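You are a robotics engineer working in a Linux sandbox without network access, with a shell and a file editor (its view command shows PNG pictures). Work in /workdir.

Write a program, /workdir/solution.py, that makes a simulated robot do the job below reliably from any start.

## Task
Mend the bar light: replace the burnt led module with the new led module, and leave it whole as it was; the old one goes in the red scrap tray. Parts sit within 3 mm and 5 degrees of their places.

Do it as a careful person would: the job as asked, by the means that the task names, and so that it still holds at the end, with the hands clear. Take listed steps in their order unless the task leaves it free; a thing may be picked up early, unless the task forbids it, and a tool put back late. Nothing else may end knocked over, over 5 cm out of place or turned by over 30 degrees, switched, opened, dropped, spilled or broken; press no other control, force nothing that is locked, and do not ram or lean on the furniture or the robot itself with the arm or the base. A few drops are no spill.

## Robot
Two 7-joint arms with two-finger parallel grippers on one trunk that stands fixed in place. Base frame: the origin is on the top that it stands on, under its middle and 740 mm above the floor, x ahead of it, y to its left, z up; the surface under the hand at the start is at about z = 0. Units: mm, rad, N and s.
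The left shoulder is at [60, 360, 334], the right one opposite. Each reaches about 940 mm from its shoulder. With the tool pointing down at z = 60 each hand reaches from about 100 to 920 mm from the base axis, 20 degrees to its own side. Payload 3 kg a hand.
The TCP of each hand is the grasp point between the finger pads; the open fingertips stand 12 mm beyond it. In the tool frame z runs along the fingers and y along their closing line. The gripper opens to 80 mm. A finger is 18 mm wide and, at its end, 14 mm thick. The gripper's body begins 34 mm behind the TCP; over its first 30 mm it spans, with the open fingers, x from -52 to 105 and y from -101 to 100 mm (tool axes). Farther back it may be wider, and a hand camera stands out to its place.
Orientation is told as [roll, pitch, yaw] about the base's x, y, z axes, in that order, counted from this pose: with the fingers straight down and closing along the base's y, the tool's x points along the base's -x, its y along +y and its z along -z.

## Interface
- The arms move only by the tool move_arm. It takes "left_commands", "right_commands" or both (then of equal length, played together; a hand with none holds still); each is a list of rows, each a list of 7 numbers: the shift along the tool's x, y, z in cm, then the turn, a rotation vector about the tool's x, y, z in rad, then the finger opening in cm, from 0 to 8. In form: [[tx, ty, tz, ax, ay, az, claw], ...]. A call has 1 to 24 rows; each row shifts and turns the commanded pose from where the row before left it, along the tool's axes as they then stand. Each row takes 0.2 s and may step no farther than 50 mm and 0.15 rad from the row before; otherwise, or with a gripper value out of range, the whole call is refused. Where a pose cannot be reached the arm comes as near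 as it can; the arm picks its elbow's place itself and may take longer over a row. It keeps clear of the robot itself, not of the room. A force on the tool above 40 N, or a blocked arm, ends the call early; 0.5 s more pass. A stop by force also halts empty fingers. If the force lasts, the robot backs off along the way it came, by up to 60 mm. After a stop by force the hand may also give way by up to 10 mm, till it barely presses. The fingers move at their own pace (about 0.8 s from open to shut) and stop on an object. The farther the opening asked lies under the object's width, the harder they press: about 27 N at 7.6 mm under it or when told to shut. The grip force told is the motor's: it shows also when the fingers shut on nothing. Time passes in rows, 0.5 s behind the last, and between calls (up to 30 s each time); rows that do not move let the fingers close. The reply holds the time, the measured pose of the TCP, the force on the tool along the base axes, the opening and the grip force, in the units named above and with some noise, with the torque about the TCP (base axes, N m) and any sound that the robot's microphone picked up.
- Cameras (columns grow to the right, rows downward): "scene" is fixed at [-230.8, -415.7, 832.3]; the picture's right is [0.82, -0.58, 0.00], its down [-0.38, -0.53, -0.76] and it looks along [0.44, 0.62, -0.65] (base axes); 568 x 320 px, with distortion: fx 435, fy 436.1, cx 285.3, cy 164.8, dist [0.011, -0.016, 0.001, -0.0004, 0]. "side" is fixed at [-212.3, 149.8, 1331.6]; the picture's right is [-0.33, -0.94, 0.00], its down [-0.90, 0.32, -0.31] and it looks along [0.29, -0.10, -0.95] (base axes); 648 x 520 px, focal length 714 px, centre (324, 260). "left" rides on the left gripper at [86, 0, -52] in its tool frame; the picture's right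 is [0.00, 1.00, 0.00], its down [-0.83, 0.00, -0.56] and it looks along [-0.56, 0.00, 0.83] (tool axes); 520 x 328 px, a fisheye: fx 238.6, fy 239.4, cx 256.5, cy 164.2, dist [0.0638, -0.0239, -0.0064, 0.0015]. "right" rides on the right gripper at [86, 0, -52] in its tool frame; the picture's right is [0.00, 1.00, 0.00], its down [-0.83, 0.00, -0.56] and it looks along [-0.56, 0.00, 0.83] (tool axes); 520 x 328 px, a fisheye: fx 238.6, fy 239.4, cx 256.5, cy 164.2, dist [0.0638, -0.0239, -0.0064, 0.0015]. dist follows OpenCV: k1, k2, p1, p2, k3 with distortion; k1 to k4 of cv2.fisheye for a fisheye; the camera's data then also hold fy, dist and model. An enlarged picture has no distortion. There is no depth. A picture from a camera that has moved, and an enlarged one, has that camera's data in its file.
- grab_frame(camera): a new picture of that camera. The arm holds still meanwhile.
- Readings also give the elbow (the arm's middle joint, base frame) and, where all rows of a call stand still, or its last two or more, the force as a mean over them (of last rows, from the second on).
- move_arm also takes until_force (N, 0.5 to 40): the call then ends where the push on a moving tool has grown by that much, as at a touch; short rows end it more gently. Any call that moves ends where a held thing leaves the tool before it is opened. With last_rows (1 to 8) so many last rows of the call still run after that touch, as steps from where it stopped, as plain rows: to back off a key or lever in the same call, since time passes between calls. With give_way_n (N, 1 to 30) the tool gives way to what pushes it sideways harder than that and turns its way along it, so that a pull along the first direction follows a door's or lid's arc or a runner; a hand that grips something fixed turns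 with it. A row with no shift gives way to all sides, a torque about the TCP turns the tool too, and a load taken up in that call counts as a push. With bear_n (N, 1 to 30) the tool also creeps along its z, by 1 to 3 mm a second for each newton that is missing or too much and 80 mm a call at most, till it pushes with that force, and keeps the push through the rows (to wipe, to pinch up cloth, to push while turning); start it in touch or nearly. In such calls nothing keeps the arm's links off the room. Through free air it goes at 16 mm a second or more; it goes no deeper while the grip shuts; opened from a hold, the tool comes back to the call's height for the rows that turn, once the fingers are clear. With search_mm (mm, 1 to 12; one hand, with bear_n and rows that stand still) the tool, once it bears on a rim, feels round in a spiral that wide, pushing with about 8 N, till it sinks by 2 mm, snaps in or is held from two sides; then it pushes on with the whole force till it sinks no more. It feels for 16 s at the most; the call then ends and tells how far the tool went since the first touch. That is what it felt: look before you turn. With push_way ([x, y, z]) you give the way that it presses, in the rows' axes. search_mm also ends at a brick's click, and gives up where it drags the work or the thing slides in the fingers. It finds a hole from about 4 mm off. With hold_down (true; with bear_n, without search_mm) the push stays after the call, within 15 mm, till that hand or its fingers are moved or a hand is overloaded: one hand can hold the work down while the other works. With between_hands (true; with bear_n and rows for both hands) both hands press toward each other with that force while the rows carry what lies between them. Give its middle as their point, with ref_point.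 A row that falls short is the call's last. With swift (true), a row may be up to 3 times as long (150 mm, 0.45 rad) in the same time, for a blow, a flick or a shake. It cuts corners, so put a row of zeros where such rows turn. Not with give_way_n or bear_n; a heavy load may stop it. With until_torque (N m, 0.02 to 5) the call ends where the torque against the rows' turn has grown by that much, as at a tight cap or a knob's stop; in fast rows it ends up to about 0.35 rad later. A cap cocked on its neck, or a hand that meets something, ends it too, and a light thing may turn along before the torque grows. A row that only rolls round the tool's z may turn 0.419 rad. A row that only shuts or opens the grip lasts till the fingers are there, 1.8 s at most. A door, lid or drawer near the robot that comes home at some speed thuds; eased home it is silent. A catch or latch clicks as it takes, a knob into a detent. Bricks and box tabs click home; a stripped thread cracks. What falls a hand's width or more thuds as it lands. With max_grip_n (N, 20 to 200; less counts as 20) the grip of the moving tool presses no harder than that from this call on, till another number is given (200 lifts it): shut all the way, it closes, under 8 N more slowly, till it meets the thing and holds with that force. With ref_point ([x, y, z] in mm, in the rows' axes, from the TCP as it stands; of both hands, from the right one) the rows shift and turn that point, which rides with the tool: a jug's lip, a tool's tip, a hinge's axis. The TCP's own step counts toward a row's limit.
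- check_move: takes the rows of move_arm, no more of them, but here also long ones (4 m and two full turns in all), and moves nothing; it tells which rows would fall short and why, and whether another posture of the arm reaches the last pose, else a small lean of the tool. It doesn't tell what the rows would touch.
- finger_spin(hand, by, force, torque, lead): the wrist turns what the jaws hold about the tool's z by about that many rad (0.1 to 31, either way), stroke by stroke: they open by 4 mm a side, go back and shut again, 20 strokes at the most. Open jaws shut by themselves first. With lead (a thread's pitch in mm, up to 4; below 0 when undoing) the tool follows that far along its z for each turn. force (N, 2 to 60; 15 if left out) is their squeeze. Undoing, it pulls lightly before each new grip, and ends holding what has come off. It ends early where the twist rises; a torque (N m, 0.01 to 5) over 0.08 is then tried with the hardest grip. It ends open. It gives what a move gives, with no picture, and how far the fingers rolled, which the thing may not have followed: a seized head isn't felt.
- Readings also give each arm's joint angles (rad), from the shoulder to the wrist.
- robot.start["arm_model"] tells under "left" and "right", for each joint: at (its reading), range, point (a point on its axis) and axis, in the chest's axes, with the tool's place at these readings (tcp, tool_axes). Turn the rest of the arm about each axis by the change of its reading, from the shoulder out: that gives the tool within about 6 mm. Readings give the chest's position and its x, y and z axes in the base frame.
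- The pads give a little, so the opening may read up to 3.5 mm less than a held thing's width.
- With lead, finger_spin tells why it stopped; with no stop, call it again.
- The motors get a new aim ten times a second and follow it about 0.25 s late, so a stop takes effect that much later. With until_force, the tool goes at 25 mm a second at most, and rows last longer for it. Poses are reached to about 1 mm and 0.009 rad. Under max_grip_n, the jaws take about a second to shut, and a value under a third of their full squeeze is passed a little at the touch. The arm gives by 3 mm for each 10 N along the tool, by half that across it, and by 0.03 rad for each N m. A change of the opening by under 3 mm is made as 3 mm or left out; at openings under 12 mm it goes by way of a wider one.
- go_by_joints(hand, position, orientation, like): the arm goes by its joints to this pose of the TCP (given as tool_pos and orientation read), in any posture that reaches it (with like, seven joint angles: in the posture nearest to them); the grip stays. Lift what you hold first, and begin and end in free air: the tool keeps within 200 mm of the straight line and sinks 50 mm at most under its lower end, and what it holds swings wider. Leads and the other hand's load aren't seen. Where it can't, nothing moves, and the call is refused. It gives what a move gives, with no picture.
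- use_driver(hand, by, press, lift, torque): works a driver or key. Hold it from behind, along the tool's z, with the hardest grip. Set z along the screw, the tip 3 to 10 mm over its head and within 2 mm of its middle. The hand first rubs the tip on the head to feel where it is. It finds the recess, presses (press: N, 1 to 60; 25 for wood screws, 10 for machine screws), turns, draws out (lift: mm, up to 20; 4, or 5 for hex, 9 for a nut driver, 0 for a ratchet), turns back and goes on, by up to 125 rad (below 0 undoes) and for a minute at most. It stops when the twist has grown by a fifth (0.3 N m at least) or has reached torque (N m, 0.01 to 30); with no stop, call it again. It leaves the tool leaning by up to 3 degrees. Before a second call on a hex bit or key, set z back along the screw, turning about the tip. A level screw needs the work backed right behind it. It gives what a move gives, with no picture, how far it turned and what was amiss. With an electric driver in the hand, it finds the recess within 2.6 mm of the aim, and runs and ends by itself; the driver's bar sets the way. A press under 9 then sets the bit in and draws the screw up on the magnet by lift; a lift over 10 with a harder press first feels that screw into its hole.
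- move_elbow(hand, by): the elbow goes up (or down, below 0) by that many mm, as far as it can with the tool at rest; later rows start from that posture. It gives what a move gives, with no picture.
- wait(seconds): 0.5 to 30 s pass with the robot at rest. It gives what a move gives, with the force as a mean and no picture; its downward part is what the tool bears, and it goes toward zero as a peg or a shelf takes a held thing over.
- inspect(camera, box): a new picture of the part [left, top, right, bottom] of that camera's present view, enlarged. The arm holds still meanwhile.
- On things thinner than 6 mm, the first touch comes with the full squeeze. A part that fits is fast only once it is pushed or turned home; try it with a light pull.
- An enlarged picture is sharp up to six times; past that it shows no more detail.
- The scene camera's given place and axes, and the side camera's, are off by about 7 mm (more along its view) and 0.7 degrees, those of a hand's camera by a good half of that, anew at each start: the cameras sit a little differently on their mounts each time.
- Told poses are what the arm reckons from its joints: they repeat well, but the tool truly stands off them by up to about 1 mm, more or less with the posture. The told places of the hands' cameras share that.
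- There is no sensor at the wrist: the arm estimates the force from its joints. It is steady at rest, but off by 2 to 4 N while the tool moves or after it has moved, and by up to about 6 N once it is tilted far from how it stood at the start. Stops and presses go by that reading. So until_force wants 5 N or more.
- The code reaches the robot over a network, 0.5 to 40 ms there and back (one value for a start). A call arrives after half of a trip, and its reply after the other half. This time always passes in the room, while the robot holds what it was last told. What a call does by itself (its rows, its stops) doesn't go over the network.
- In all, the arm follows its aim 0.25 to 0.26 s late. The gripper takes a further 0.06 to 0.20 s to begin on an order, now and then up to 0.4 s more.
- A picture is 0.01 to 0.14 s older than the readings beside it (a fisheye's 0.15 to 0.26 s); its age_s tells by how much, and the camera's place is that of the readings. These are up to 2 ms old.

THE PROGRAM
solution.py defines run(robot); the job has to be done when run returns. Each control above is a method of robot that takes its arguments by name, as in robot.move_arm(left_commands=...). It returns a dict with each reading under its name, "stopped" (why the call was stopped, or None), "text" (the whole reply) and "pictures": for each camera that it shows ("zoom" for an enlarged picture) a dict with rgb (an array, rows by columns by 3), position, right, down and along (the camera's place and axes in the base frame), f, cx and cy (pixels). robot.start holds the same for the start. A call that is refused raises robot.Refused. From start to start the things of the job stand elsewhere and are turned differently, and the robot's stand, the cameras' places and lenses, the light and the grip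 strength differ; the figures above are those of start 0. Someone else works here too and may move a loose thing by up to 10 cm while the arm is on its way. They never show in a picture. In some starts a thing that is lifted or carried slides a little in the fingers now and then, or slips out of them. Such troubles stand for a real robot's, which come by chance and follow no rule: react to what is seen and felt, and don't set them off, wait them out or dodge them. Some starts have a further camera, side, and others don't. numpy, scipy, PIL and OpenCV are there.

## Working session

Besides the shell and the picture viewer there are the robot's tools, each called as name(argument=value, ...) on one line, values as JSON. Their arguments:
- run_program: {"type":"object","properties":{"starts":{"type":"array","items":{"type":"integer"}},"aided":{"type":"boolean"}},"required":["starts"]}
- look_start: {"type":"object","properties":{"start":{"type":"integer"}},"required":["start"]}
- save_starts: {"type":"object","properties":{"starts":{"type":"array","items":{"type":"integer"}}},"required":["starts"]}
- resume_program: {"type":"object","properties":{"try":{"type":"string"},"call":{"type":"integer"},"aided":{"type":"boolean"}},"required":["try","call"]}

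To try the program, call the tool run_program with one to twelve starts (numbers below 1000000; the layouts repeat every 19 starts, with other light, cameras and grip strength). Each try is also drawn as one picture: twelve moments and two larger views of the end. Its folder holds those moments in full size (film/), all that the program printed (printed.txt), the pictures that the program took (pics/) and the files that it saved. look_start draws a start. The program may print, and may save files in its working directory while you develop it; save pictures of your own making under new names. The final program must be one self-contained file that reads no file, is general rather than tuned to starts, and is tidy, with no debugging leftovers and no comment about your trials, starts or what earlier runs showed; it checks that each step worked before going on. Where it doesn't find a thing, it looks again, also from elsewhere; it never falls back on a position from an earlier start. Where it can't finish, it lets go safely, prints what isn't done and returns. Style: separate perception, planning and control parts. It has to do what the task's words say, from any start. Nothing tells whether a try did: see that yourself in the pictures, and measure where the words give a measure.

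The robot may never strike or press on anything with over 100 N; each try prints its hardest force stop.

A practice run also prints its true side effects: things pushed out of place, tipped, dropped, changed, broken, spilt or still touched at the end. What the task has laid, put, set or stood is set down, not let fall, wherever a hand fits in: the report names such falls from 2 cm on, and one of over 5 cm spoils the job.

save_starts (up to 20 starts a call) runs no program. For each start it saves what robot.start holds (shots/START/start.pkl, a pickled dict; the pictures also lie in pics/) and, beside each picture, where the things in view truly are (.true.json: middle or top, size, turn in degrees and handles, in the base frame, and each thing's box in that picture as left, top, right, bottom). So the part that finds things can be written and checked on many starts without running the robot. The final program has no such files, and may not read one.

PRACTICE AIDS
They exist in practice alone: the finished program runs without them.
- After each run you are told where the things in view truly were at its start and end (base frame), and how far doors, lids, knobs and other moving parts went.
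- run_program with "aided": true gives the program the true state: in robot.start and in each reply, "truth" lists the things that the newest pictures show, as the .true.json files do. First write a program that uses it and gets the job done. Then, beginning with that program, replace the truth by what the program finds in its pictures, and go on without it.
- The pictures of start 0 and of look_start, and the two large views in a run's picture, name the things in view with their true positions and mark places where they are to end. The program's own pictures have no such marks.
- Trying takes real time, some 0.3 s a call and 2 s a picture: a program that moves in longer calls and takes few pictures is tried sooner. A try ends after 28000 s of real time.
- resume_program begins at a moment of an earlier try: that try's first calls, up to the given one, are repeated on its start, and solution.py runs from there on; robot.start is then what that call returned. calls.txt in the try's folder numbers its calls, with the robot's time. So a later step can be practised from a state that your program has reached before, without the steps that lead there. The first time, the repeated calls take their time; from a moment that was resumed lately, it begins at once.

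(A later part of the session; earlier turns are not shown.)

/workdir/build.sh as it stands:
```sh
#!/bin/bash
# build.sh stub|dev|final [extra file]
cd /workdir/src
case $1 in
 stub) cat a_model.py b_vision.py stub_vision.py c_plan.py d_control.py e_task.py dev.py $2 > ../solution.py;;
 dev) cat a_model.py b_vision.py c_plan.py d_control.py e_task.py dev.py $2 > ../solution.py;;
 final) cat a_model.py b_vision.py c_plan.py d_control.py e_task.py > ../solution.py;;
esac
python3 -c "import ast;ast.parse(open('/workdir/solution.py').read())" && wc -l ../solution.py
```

View /workdir/v/b.png

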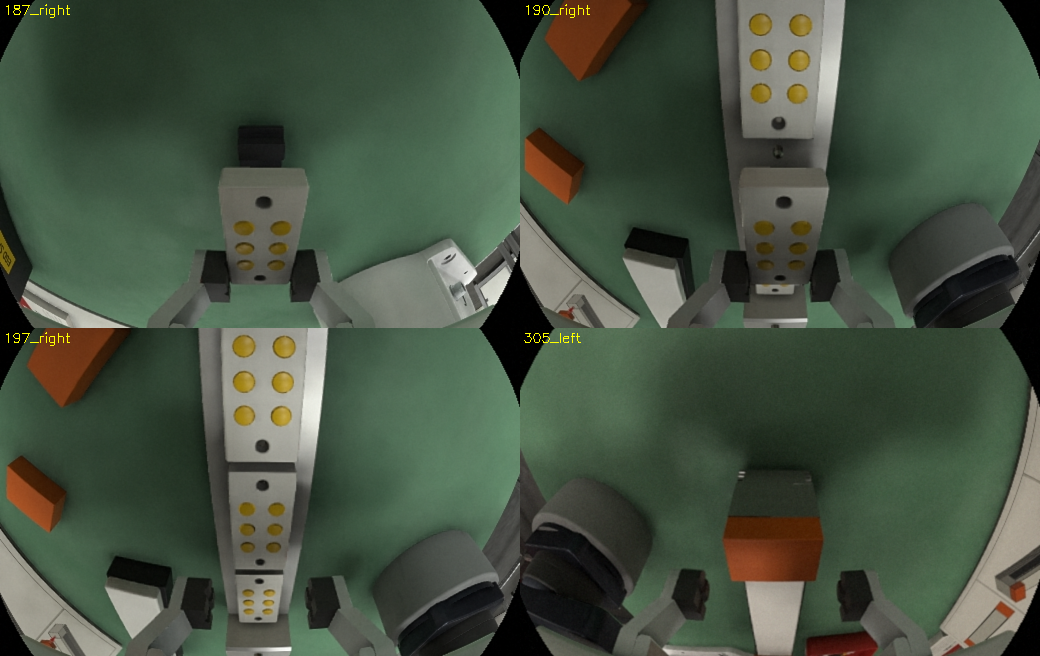

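View /workdir/runs/042_start103/film.png

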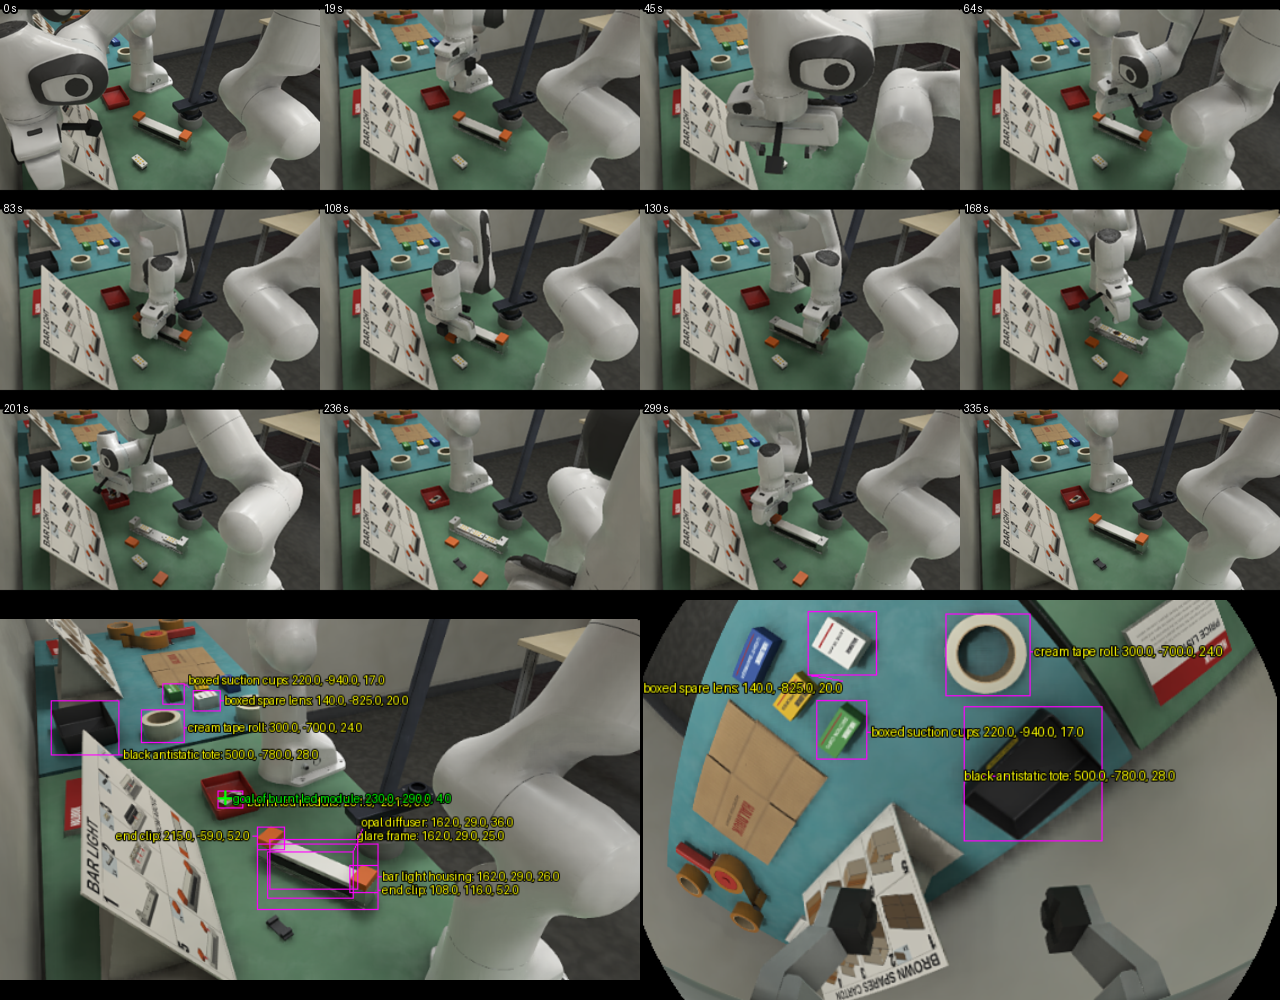

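```bash
cd /workdir && ./build.sh final && wc -l solution.py && python -c "import ast;ast.parse(open('solution.py').read());print('ok')" && diff final_v1.py solution.py
```

```text
2194 ../solution.py
2194 solution.py
ok
1478c1478
< WIPE_DEPTH = 2.5        # the arm gives by so much under about 7 N
---
> WIPE_DEPTH = 3.0        # the arm gives by so much under 5 to 10 N
1652c1652
<         self._send([raised(self.stance, -WIPE_DEPTH)] * 2)
---
>         self._send([raised(self.stance, self.tool[2, 3] - WIPE_DEPTH - self.stance[2])] * 2)
1938c1938,1939
<             if arm.lower(target[2] - 6, GUARD_FORCE) and arm.stance[2] < target[2] + 5:
---
>             arm.lower(target[2] - WIPE_DEPTH, GUARD_FORCE)
>             if arm.tool[2, 3] < target[2] + 5:
```

```bash
cd /workdir && sed -n 1465,2194p solution.py
```

```text
                    ways.append((self.stance_cost(arm, stance, margin) + grasp.awkwardness, arm, part, grasp))
        return [way[1:] for way in sorted(ways, key=lambda way: way[0])[:4]]


# ======================================================================
# Control
# ======================================================================

MAX_ROWS = 24
FREE_STEP = 40.0        # mm a row with empty fingers
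CARRY_STEP = 25.0
TURN_STEP = 0.14
LONG_WAY = 400.0
WIPE_DEPTH = 3.0        # the arm gives by so much under 5 to 10 N
GENTLE_GRIP = 20
FULL_GRIP = 200


class Arm:
    """One arm: keeps track of the commanded pose and turns stances into rows."""

    def __init__(self, robot, name):
        self.robot, self.name = robot, name
        self.side = 1 if name == "left" else -1
        self.shoulder = np.array(robot.start["arm_model"][name]["point"][0][:2], float)
        self.sounds = ""
        self.held = None        # the Thing in the fingers
        self.grasp = None
        self.in_hand = None     # its pose in the tool's frame
        self.held_width = None
        self._read(robot.start)
        self.claw = min(80.0, self.opening)
        self.aim = self.tool.copy()
        self.stance = stance_of(self.tool)

    def _read(self, reply):
        roll, pitch, yaw = reply[self.name + "_orientation"]
        self.tool = frame_at(*reply[self.name + "_tool_pos"], yaw, pitch, roll) @ FINGERS_DOWN
        self.opening = reply[self.name + "_opening"]
        self.joints = reply[self.name + "_joint angles"]
        self.stop = reply["stopped"] or ""
        self.sounds += " ".join(line for line in reply["text"].splitlines() if line.startswith("heard"))

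    def _rows(self, stances):
        rows, last = [], self.aim
        for stance in stances:
            pose = tool_frame(stance)
            step = inverse(last) @ pose
            turn = Rotation.from_matrix(step[:3, :3]).as_rotvec()
            rows.append([*(step[:3, 3] / 10).tolist(), *turn.tolist(), self.claw / 10])
            last = pose
        return rows

    def _pieces(self, path, step, turn_step):
        stances, last = [], self.stance
        for goal in path:
            change = goal - last
            count = max(1, math.ceil(np.linalg.norm(change[:3]) / step),
                        math.ceil(np.linalg.norm(change[3:]) / turn_step))
            stances += [last + change * (i + 1) / count for i in range(count)]
            last = goal
        return stances

    def _take_measured_pose(self):
        stance = stance_of(self.tool)
        stance[3] = self.stance[3] + wrap(stance[3] - self.stance[3])
        self.aim, self.stance = self.tool.copy(), stance

    def _send(self, stances, **options):
        """Plays the stances; tells whether the arm got through them."""
        reply = self.robot.move_arm(**{self.name + "_commands": self._rows(stances)}, **options)
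        self._read(reply)
        first, last = self.stance, stances[-1]
        if reply["stopped"] is None and "out of reach" not in reply["text"]:
            self.aim, self.stance = tool_frame(last), last
            return True
        if np.allclose(first[[0, 1, 3, 4]], last[[0, 1, 3, 4]]) and "out of reach" not in reply["text"]:
            self.stance = raised(last, self.tool[2, 3] - last[2])
            self.aim = tool_frame(self.stance)
        else:
            turned = np.array([first[3]] + [s[3] for s in stances])
            nearest = np.argmin(abs(wrap(turned - stance_of(self.tool)[3])))
            self.stance = np.array([*first[:3], turned[nearest], 0.0])
            self._take_measured_pose()
        return False

    def _check_hold(self):
        """A part that has slipped out is lost from there, and the fingers let go of whatever they caught."""
        if self.held is not None and ("left the tool" in self.stop or self.opening < self.held_width - 4):
            part = self.held
            part.pose, part.lost = self.tool @ self.in_hand, True
            self.release()
            raise Slipped(f"the {part.label} slipped out of the fingers")

    def _trim_aim(self):
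        """In free air the measured pose corrects what is believed to be commanded; small errors are mostly friction."""
        error = inverse(self.aim) @ self.tool
        trim = np.eye(4)
        trim[:3, :3] = Rotation.from_rotvec(0.2 * Rotation.from_matrix(error[:3, :3]).as_rotvec()).as_matrix()
        trim[:3, 3] = error[:3, 3] * (1 - 0.8 / max(1.0, np.linalg.norm(error[:3, 3])))
        self.aim = self.aim @ trim

    def refused_stances(self, path):
        """Asks the robot about a path; gives the stances on it that it would not get to."""
        coarseness = 1.0
        while len(stances := self._pieces(path, 40 * coarseness, 0.3 * coarseness)) > MAX_ROWS:
            coarseness *= 1.3
            if coarseness > 8:
                return [path[len(path) // 2]]
        try:
            text = self.robot.check_move(**{self.name + "_commands": self._rows(stances)})["text"]
        except self.robot.Refused:
            return [path[len(path) // 2]]
        short = re.search(r"would fall short: row (\d+)", text)
        if short is None:
            return []
        return [stances[int(short[1]) - 1]] + stances[-1:] * ("no clear posture" in text)

    @property
    def contorted(self):
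        """With the upper arm or the wrist turned over, the arm soon comes to the ends of its joints."""
        return max(abs(self.joints[2]), abs(self.joints[4])) > 1.8

    @property
    def plain_joints(self):
        """About the joint angles for the present stance with the elbow upright."""
        heading = math.atan2(*(self.stance[:2] - self.shoulder)[::-1])
        return [-self.side * heading, 0.0, 0.0, 2.6, 0.0, 0.6, self.side * (self.stance[3] - heading)]

    def take_posture(self, joints):
        """Swings the elbow round while the tool ends where it is; keeps the old posture if it can't."""
        x, y, z, yaw, pitch = self.stance.tolist()
        try:
            self._read(self.robot.go_by_joints(hand=self.name, position=[x, y, z],
                                               orientation=[0.0, pitch, wrap(yaw)], like=joints))
        except self.robot.Refused:
            return
        if self.stop:
            self._take_measured_pose()
            raise Bumped(f"the {self.name} arm was stopped as it changed its posture")
        self.aim = tool_frame(self.stance)

    def lift_elbow(self):
        """An elbow that has sagged sideways would turn the arm over as the hand comes near its base."""
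        if self.joints[1] > 0.25 and 0.55 < abs(self.joints[2]) < 1.3:
            with suppress(self.robot.Refused):
                self._read(self.robot.move_elbow(hand=self.name, by=150))

    def follow(self, path, step=None, settle=0, free=True):
        """Goes along the stances of a path; a long one has a halt before its end, to take up the drift."""
        step = step or (CARRY_STEP if self.held else FREE_STEP)
        stances = self._pieces(path, step, TURN_STEP)
        halt = len(stances) - 4 if math.dist(self.stance[:3], path[-1][:3]) > LONG_WAY else 0
        for leg in (stances[:halt], stances[halt:] + stances[-1:] * settle):
            for start in range(0, len(leg), MAX_ROWS):
                arrived = self._send(leg[start:start + MAX_ROWS])
                self._check_hold()
                if not arrived:
                    raise (Bumped if self.stop else Unreachable)(f"the {self.name} arm was stopped on its way")
            if leg and free:
                self._trim_aim()

    def lower(self, height, force, step=2.0):
        """Sinks to that height or until it bears on something; tells whether it touched."""
        stances = self._pieces([raised(self.stance, height - self.stance[2])], step, TURN_STEP)
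        for start in range(0, len(stances), MAX_ROWS):
            arrived = self._send(stances[start:start + MAX_ROWS], until_force=force)
            self._check_hold()
            if not arrived:
                return True
        return False

    def true_up(self):
        """Corrects the tool's height if it has stopped off its stance."""
        if abs(self.tool[2, 3] - self.stance[2]) > 1.1:
            self._trim_aim()
            self._send([self.stance] * 2)

    def feel_in(self, force, radius):
        """Bears the held part straight down and feels round till it sinks."""
        rows = {self.name + "_commands": [[0.0] * 6 + [self.claw / 10]] * 2}
        self._read(self.robot.move_arm(**rows, bear_n=force, search_mm=radius, push_way=(-self.tool[2, :3]).tolist()))
        self._take_measured_pose()
        self._check_hold()

    def wipe(self, shift, force):
        """Bears on what it touches and moves sideways, unless that force holds it back."""
        self._send([raised(self.stance, self.tool[2, 3] - WIPE_DEPTH - self.stance[2])] * 2)
        self._send(self._pieces([self.stance + shift], 5.0, TURN_STEP), until_force=force)

    def set_claw(self, opening, **options):
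        self.claw = opening
        self._send([self.stance] * 2, **options)

    def close(self):
        """Meets the part gently, then holds it with the full grip."""
        self.set_claw(0.0, max_grip_n=GENTLE_GRIP)
        self.set_claw(0.0, max_grip_n=FULL_GRIP)

    def hold(self, part, grasp):
        self.held, self.grasp, self.in_hand, self.held_width = part, grasp, grasp.in_hand, self.opening
        part.seated, part.carried = False, True

    def release(self):
        self.held.carried = False
        self.held = self.in_hand = None
        self.set_claw(self.grasp.opening)

    def heard(self):
        sounds, self.sounds = self.sounds, ""
        return sounds


# ======================================================================
# The job
# ======================================================================

SAFE_HEIGHT = 400.0
CLEAR_HEIGHT = 110.0    # the hand and its load pass over all the things of the job
PARKED_JOINTS = [0.0, -0.5, -0.9, 2.2, -0.4, 1.3, 0.1]
GUARD_FORCE = 10.0
SNAP_FORCE = 30.0
TUG_FORCE = 15.0
GRIP_TOLERANCE = 1.8    # lower down the fingertips would also catch what the part lies on
SEAT_TOLERANCE = 3.0    # a part that misses its pins or peg stays 6 mm high or more
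GROUND_TOLERANCE = 9.0
DISPLACED = 8.0
REGRIPS = (4.0, -1.5, 5.5, 3.0)
SEARCH_RADIUS = 4.0
PLACING_TRIES = 5
MAX_STEPS = 40
MAX_BUMPS = 4
MAX_SETBACKS = 10       # in a row


class Job:

    def __init__(self, robot):
        self.arms = [Arm(robot, "right"), Arm(robot, "left")]
        self.bench = Bench()
        mat = Mat(self.bench)
        self.eyes = Eyes(robot, self.bench, mat)
        self.planner = Planner(self.bench, mat, self.arms)
        self.working = None
        self.surveyed = False
        self.dragged = np.zeros(2)
        self.impasses = Counter()       # of each (part, kind of goal)

    # ---- getting about

    def go(self, arm, goal, then=(), settle=0):
        arm.lift_elbow()
        path = self.planner.route(arm, goal, then)
        if path is None:
            raise Unreachable(f"the {arm.name} arm finds no way to {np.round(goal[:3])}")
        arm.follow(path, settle=settle)

    def rise(self, arm):
        if arm.stance[2] < CLEAR_HEIGHT:
            with suppress(Unreachable):
                self.go(arm, raised(arm.stance, CLEAR_HEIGHT - arm.stance[2]))

    def withdraw(self, arm):
        """Out to the side; an arm that has tied itself up is first straightened above the mat."""
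        aside = np.array([300, arm.side * 760, SAFE_HEIGHT, arm.side * 0.8, 0])
        with suppress(Unreachable):
            return self.go(arm, aside)
        self.planner.forget_refusals()
        self.rise(arm)
        if arm.stance[2] > CLEAR_HEIGHT - 1:
            arm.take_posture(arm.plain_joints)
            self.planner.forget_refusals()
        self.go(arm, aside)

    def park(self, arm):
        """The shoulder is turned so that it leaves the other arm most room."""
        self.withdraw(arm)
        if abs(arm.joints[0] - PARKED_JOINTS[0]) > 0.3 or arm.contorted:
            arm.take_posture(PARKED_JOINTS)

    def engage(self, arm):
        """Only one arm is over the mat at a time."""
        if self.working is not arm:
            self.park(self.working)
        self.working = arm

    def views_from(self, arm, stances):
        """Pictures from those of the stances that the arm gets to."""
        for stance in stances:
            try:
                self.go(arm, stance, settle=2)
            except Unreachable:
                continue
            yield self.eyes.look(arm)

    # ---- finding things

    def survey(self):
        """Finds the things of the job, and how each camera sits on its hand."""
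        bench, seen = self.bench, []
        if self.working is None:
            for arm in self.arms:
                arm.follow([raised(arm.stance, SAFE_HEIGHT - arm.stance[2])])
            self.working = self.arms[-1]
        for arm in self.arms:
            self.engage(arm)
            views = list(self.views_from(arm, self.planner.survey_stances(arm)[:2]))
            for thing in (bench.leaflet, bench.housing):
                if not (views and self.eyes.locate(thing, views)) and thing.pose is None:
                    self.hunt(thing)
            seen = views + self.calibrate(arm) + seen
        self.eyes.locate(bench.leaflet, seen)
        for thing in (bench.tray, bench.spare):
            if not self.eyes.locate_among(thing, seen):
                self.hunt(thing)
        self.surveyed = True

    def calibrate(self, arm):
        for _ in range(3):
            self.engage(arm)
            views = list(self.views_from(arm, self.planner.calibration_stances(arm)))
            if views and self.eyes.calibrate(arm, views):
                return views
            self.hunt(self.bench.housing)
        raise Trouble(f"the {arm.name} camera could not be calibrated")

    def hunt(self, thing):
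        """Looks for a thing: first round its last place, then over the whole mat, with either arm."""
        first, thing.lost = self.working, True
        self.rise(first)
        for arm in [first] if first.held else sorted(self.arms, key=lambda arm: arm is not first):
            self.engage(arm)
            stances = self.planner.survey_stances(arm)
            if thing.pose is not None:
                stances = self.planner.lookouts(arm, thing.pose[:3, 3], 170, 3) + stances
            for view in self.views_from(arm, stances):
                if self.eyes.locate(thing, [view]):
                    if thing in self.bench.parts:
                        self.tell_height(arm, thing, view)
                    return
        raise Trouble(f"the {thing.label} was not found")

    def tell_height(self, arm, part, view):
        """A second view from another side shows what the part lies on."""
        for second in islice(self.views_from(arm, self.planner.lookouts(arm, part.pose[:3, 3], 130, 2)[::-1]), 1):
            self.eyes.locate(part, [view, second])
< truncated lines 347-381 >
...ing a part

    def grip(self, arm, part, grasp):
        """Closes the fingers on the part, by a last look from just above it; gives their stance."""
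        self.engage(arm)
        if arm.contorted:
            self.park(arm)
        if abs(arm.claw - grasp.opening) > 1:
            arm.set_claw(grasp.opening)
        target = self.planner.stance_for(arm, part.pose, grasp.in_hand)
        self.go(arm, raised(target, grasp.hover), then=[target], settle=2)
        self.sight(self.bench.housing if part.seated else part, [self.eyes.look(arm)])
        target = self.planner.stance_for(arm, part.pose, grasp.in_hand)
        arm.follow([raised(target, grasp.hover - 4)], settle=1)
        if not arm.lower(target[2], GUARD_FORCE):
            arm.true_up()
        if abs(arm.tool[2, 3] - target[2]) < GRIP_TOLERANCE:
            arm.close()
            self.listen(arm)
            if abs(arm.opening - grasp.span + 1) < 3:
                return target
        self.back_off(arm, grasp)
        self.planner.failures[arm, grasp] += 1
        (self.bench.housing if part.seated else part).lost = True
        raise Trouble(f"the fingers did not get hold of the {part.label}")

    def back_off(self, arm, grasp):
        if arm.claw != grasp.opening:
            arm.set_claw(grasp.opening)
        arm.follow([raised(arm.stance, grasp.hover)], step=7, settle=2)
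        self.listen(arm)

    def regrip(self, arm, grasp, stance):
        arm.set_claw(grasp.opening)
        arm.follow([stance], step=2, settle=1, free=False)
        arm.close()
        self.listen(arm)

    def twist(self, arm, clip):
        start = arm.stance
        for turn in (0.02, 0.035):
            if clip.latched:
                arm.follow([start + [0, 0, 0.5, turn, 0], start + [0, 0, 1.0, -turn, 0], raised(start, 1.5)],
                           settle=1, free=False)
                self.listen(arm)

    def unlatch(self, arm, clip, grasp, target):
        """A straight pull would lift the whole light; a slight twist frees the clip, at one height of grip or another."""
        self.twist(arm, clip)
        if not clip.latched:
            return
        for height in REGRIPS:
            self.regrip(arm, grasp, raised(target, height))
            self.twist(arm, clip)
            if not clip.latched:
                return self.regrip(arm, grasp, target)
        self.back_off(arm, grasp)
        self.planner.failures[arm, grasp] += 1
        raise Trouble("the end clip does not come off")

    def pick(self, arm, part, grasp):
        target = self.grip(arm, part, grasp)
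        was_latched = part.latched
        if was_latched:
            self.unlatch(arm, part, grasp, target)
        arm.hold(part, grasp)
        arm.follow([raised(target, 14)], step=3.5, free=False)
        arm.follow([raised(target, self.planner.hover_for(arm, target))], step=10, settle=2)
        view = self.eyes.look(arm)
        self.eyes.measure_hold(arm, view)
        if was_latched and self.eyes.misses_light(view):
            self.put_back(arm, target)
            raise Trouble("the light did not stay where it stood as the clip was lifted")

    def put_back(self, arm, stance):
        part, grasp = arm.held, arm.grasp
        arm.lower(stance[2], GUARD_FORCE)
        arm.release()
        part.seated = self.bench.housing.lost = True
        self.planner.failures[arm, grasp] += 1
        self.back_off(arm, grasp)

    def tug(self, part):
        """Draws a part out of a place that is too tight for the open fingers."""
        for arm, target, shift in islice(self.planner.tugs(part), 4):
            self.engage(arm)
            arm.set_claw(0.0, max_grip_n=GENTLE_GRIP)
            try:
                self.go(arm, raised(target, HOVER), then=[target, target + shift], settle=2)
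            except Unreachable:
                continue
            self.sight(part, [self.eyes.look(arm)])
            part.lost = True
            arm.lower(target[2] - WIPE_DEPTH, GUARD_FORCE)
            if arm.tool[2, 3] < target[2] + 5:
                arm.wipe(shift, TUG_FORCE)
                part.pose = frame_at(*(arm.stance - target)[:2]) @ part.pose
            return arm.follow([raised(arm.stance, HOVER)], step=7, settle=1)

    def make_room(self):
        """Slides the light a little if it stands too near the robot for the hands to get at all of it."""
        housing = self.bench.housing
        shift = self.planner.better_shift(self.dragged)
        for arm, handle, grasp in () if shift is None else self.planner.drags(shift):
            try:
                target = self.grip(arm, handle, grasp)
            except Unreachable:
                continue
            try:
                arm.follow([target + shift], step=3.0, free=False)
            finally:
                self.dragged += (arm.stance - target)[:2]
                self.bench.move(housing, frame_at(*(arm.stance - target)[:2]) @ housing.pose)
                self.back_off(arm, grasp)
            return self.sight(housing, [self.eyes.look(arm)])

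    # ---- setting a part down

    def approach(self, arm, goal, pose):
        """Brings the held part over its goal, by a last look at both; gives the goal's pose as now seen."""
        planner, part = self.planner, arm.held
        anchor = {SEAT: self.bench.housing, SCRAP: self.bench.tray}.get(goal.kind)
        target = planner.stance_for(arm, pose, arm.in_hand)
        stances = planner.peeks(arm, target) if goal.kind == SEAT else [raised(target, planner.hover_for(arm, target))]
        measured = []

        def views():
            for view in self.views_from(arm, stances):
                measured.append(self.eyes.measure_hold(arm, view))
                yield view
            if not measured:
                raise Unreachable(f"the {arm.name} arm does not reach the place for the {part.label}")

        if anchor is None:
            next(views())
            return pose
        offset, looks = inverse(anchor.pose) @ pose, views()
        self.sight(anchor, looks)
        if goal.kind == SEAT and not any(measured):
            for _ in looks:     # one of the views that are left may still show how the part is held
                if measured[-1]:
                    break
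        return anchor.pose @ offset

    def set_down(self, arm, target, seating):
        """Lowers the held part; if it catches on the way into its seat, the hand feels for the way in."""
        self.go(arm, raised(target, self.planner.hover_for(arm, target)), then=[target], settle=1)
        highest = target[2] + (SEAT_TOLERANCE if seating else GROUND_TOLERANCE)
        arm.lower(target[2] + (-0.5 if seating else 0.7), GUARD_FORCE)
        if seating and arm.stance[2] > highest:
            arm.lower(target[2] - 0.5, GUARD_FORCE)
        if seating and arm.stance[2] > highest:
            arm.feel_in(GUARD_FORCE, SEARCH_RADIUS)
        if arm.stance[2] > highest:
            arm.follow([raised(arm.stance, 20)], step=5)
            raise Missed(f"the {arm.held.label} came to rest too high")

    def latch(self, arm, height):
        """Presses the held clip home; since the arm gives, it aims below the seat."""
        clip, target = arm.held, raised(arm.stance, height - arm.stance[2])
        for depth in (5.0, 7.0, 9.0, 11.0):
            stopped = not clip.latched and arm.lower(target[2] - depth, SNAP_FORCE, step=1.0)
            self.listen(arm)
            if stopped or clip.latched:
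                break
        arm.follow([raised(target, -1.0)], step=2, free=False)
        self.listen(arm)
        if not clip.latched:
            arm.follow([raised(target, HOVER)], step=4)
            raise Trouble("the end clip did not snap in")

    def place(self, arm, goal):
        planner, part, grasp = self.planner, arm.held, arm.grasp
        places = planner.places(arm, part, goal, grasp, arm.in_hand, arm.stance)
        if not places:
            return False
        pose = places[0][1]
        try:
            pose = self.approach(arm, goal, pose)
            target = planner.stance_for(arm, pose, arm.in_hand)
            self.set_down(arm, target, goal.kind == SEAT)
        except Trouble as trouble:
            if arm.held and (isinstance(trouble, Unreachable) or goal.kind == ASIDE):
                planner.refusals[arm].append(planner.stance_for(arm, pose, arm.in_hand))
            raise
        if goal.kind == SEAT and part.shape is CLIP:
            self.latch(arm, target[2])
        arm.release()
        part.pose, part.seated = pose, goal.kind == SEAT
        self.back_off(arm, grasp)
        self.confirm(arm, part)
        return True

    def confirm(self, arm, part):
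        """Sees that the part lies where it was put; if not, it counts as lost."""
        bench = self.bench
        if not part.seated:
            part.lost = not self.eyes.locate(part, [self.eyes.look(arm)])
        elif not self.seen_in_seat(arm, part):
            part.seated, part.lost, bench.housing.lost = part.latched, not part.latched, True
            raise Trouble(f"the {part.label} is not seen in its seat")

    def seen_in_seat(self, arm, part):
        lookouts = self.planner.lookouts(arm, part.pose[:3, 3], 130, 2)
        return any(self.eyes.locate(self.bench.housing, [view]) and self.eyes.in_seat(part, [view])
                   for view in chain([self.eyes.look(arm)], self.views_from(arm, lookouts)))

    def deliver(self, arm, goal):
        """Tries the goal several times; tells whether the part got there."""
        misses = 0
        for _ in range(PLACING_TRIES):
            try:
                return self.place(arm, goal)
            except Trouble as trouble:
                if arm.held is None or isinstance(trouble, Bumped):
                    raise
                print("Once more:", trouble)
                misses += isinstance(trouble, Missed)
            if misses == 2 and goal.kind == SEAT and arm.held.shape is CLIP:
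                arm.in_hand = arm.in_hand @ frame_at(yaw=math.pi)     # its hidden hole must be at its other end
                misses = 0
        return False

    def put_away(self, arm):
        """Frees the hand of a part that did not get to its goal."""
        part = arm.held
        self.planner.failures[arm, arm.grasp] += 1
        if not self.deliver(arm, Goal(ASIDE)):
            self.planner.forget_refusals()
            raise Trouble(f"there is no place to put the {part.label} down")
        part.lost = True

    # ---- the order of the work

    def next_move(self):
        """The part to be moved next and its goal, or None when all is done."""
        bench = self.bench
        if not bench.spare.seated:
            in_the_way = [*bench.clips, bench.cover]
        else:
            in_the_way = [] if bench.cover.seated else bench.clips
        for part in in_the_way:
            if bench.on_light(part):
                return part, Goal(ASIDE)
        if bench.burnt.seat is None:
            self.find_burnt()
        if not bench.in_tray(bench.burnt):
            return bench.burnt, Goal(SCRAP)
        for part in (bench.spare, bench.cover, *bench.clips):
            if not bench.fixed(part):
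                return part, Goal(SEAT)
        return None

    def transfer(self, part, goal):
        """Moves the part to its goal, or at least on its way; tells whether there was a way to try."""
        tried = False
        for arm, grasp, stage in self.planner.transfers(part, goal, self.working):
            tried = True
            try:
                self.pick(arm, part, grasp)
            except Unreachable:
                if arm.held is None:
                    self.planner.refusals[arm].append(self.planner.stance_for(arm, part.pose, grasp.in_hand))
                    continue
            if self.deliver(arm, stage) and stage is goal:
                self.planner.forget_refusals()
            break
        return tried

    def clear_the_way(self, part):
        """With no way to move the part, the arms start afresh, its surroundings are eased and it is looked at anew."""
        self.park(self.working)
        self.planner.forget_refusals()
        self.planner.urgency += 1
        part.lost = not part.seated
        eased = any(self.transfer(neighbour, Goal(ASIDE)) for neighbour in self.planner.neighbours(part))
        if not eased and self.planner.urgency > 1 and self.bench.support(part) is None:
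            self.tug(part)
        raise Trouble(f"neither arm could move the {part.label}")

    def step(self):
        """Does the next thing that is to be done; tells whether the job is finished."""
        if not self.surveyed:
            self.survey()
        if self.working.held:
            self.put_away(self.working)
        for thing in self.bench.loose:
            if thing.lost:
                self.hunt(thing)
        move = self.next_move()
        if move is None:
            return True
        part, goal = move
        self.planner.urgency = self.impasses[part, goal.kind]
        self.make_room()
        if all(clip.seated for clip in self.bench.clips) and not self.bench.spare.seated:
            self.planner.keep_ground_for_cover()
        if not self.transfer(part, goal):
            self.impasses[part, goal.kind] += 1
            self.clear_the_way(part)
        return False

    def mend(self):
        bumps = setbacks = 0
        for _ in range(MAX_STEPS):
            try:
                if bumps == MAX_BUMPS or setbacks == MAX_SETBACKS or self.step():
                    return
                setbacks = 0
            except Trouble as trouble:
                print("Setback:", trouble)
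                setbacks += 1
                if isinstance(trouble, Bumped):
                    bumps += 1
                    for thing in self.bench.loose:
                        thing.lost = thing.pose is not None

    def leave(self):
        """Sets down whatever is still held and takes the hand away."""
        arm = self.working
        if arm is None:
            return
        with suppress(Trouble):
            if arm.held:
                self.put_away(arm)
        with suppress(Trouble):
            if arm.held:
                arm.lower(arm.grasp.shape.grip_height, GUARD_FORCE)
                arm.release()
        with suppress(Trouble):
            self.rise(arm)
            self.planner.forget_refusals()
            self.withdraw(arm)

    def left_undone(self):
        bench = self.bench
        undone = [] if bench.in_tray(bench.burnt) else ["the burnt module is not in the scrap tray"]
        return undone + [f"the {part.label} is not fitted" for part in (bench.spare, bench.cover, *bench.clips)
                         if not bench.fixed(part)]


def run(robot):
    job = Job(robot)
    try:
        job.mend()
        job.leave()
    except robot.Refused as refusal:
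        print("The robot refused a call:", refusal)
    undone = job.left_undone()
    print("Not done: " + "; ".join(undone) if undone else "The bar light is mended.")
```

```bash
cd /workdir && cp solution.py final_v2.py && md5sum solution.py
```

```text
e97b73465153210775451c6fa3805d9e  solution.py
```

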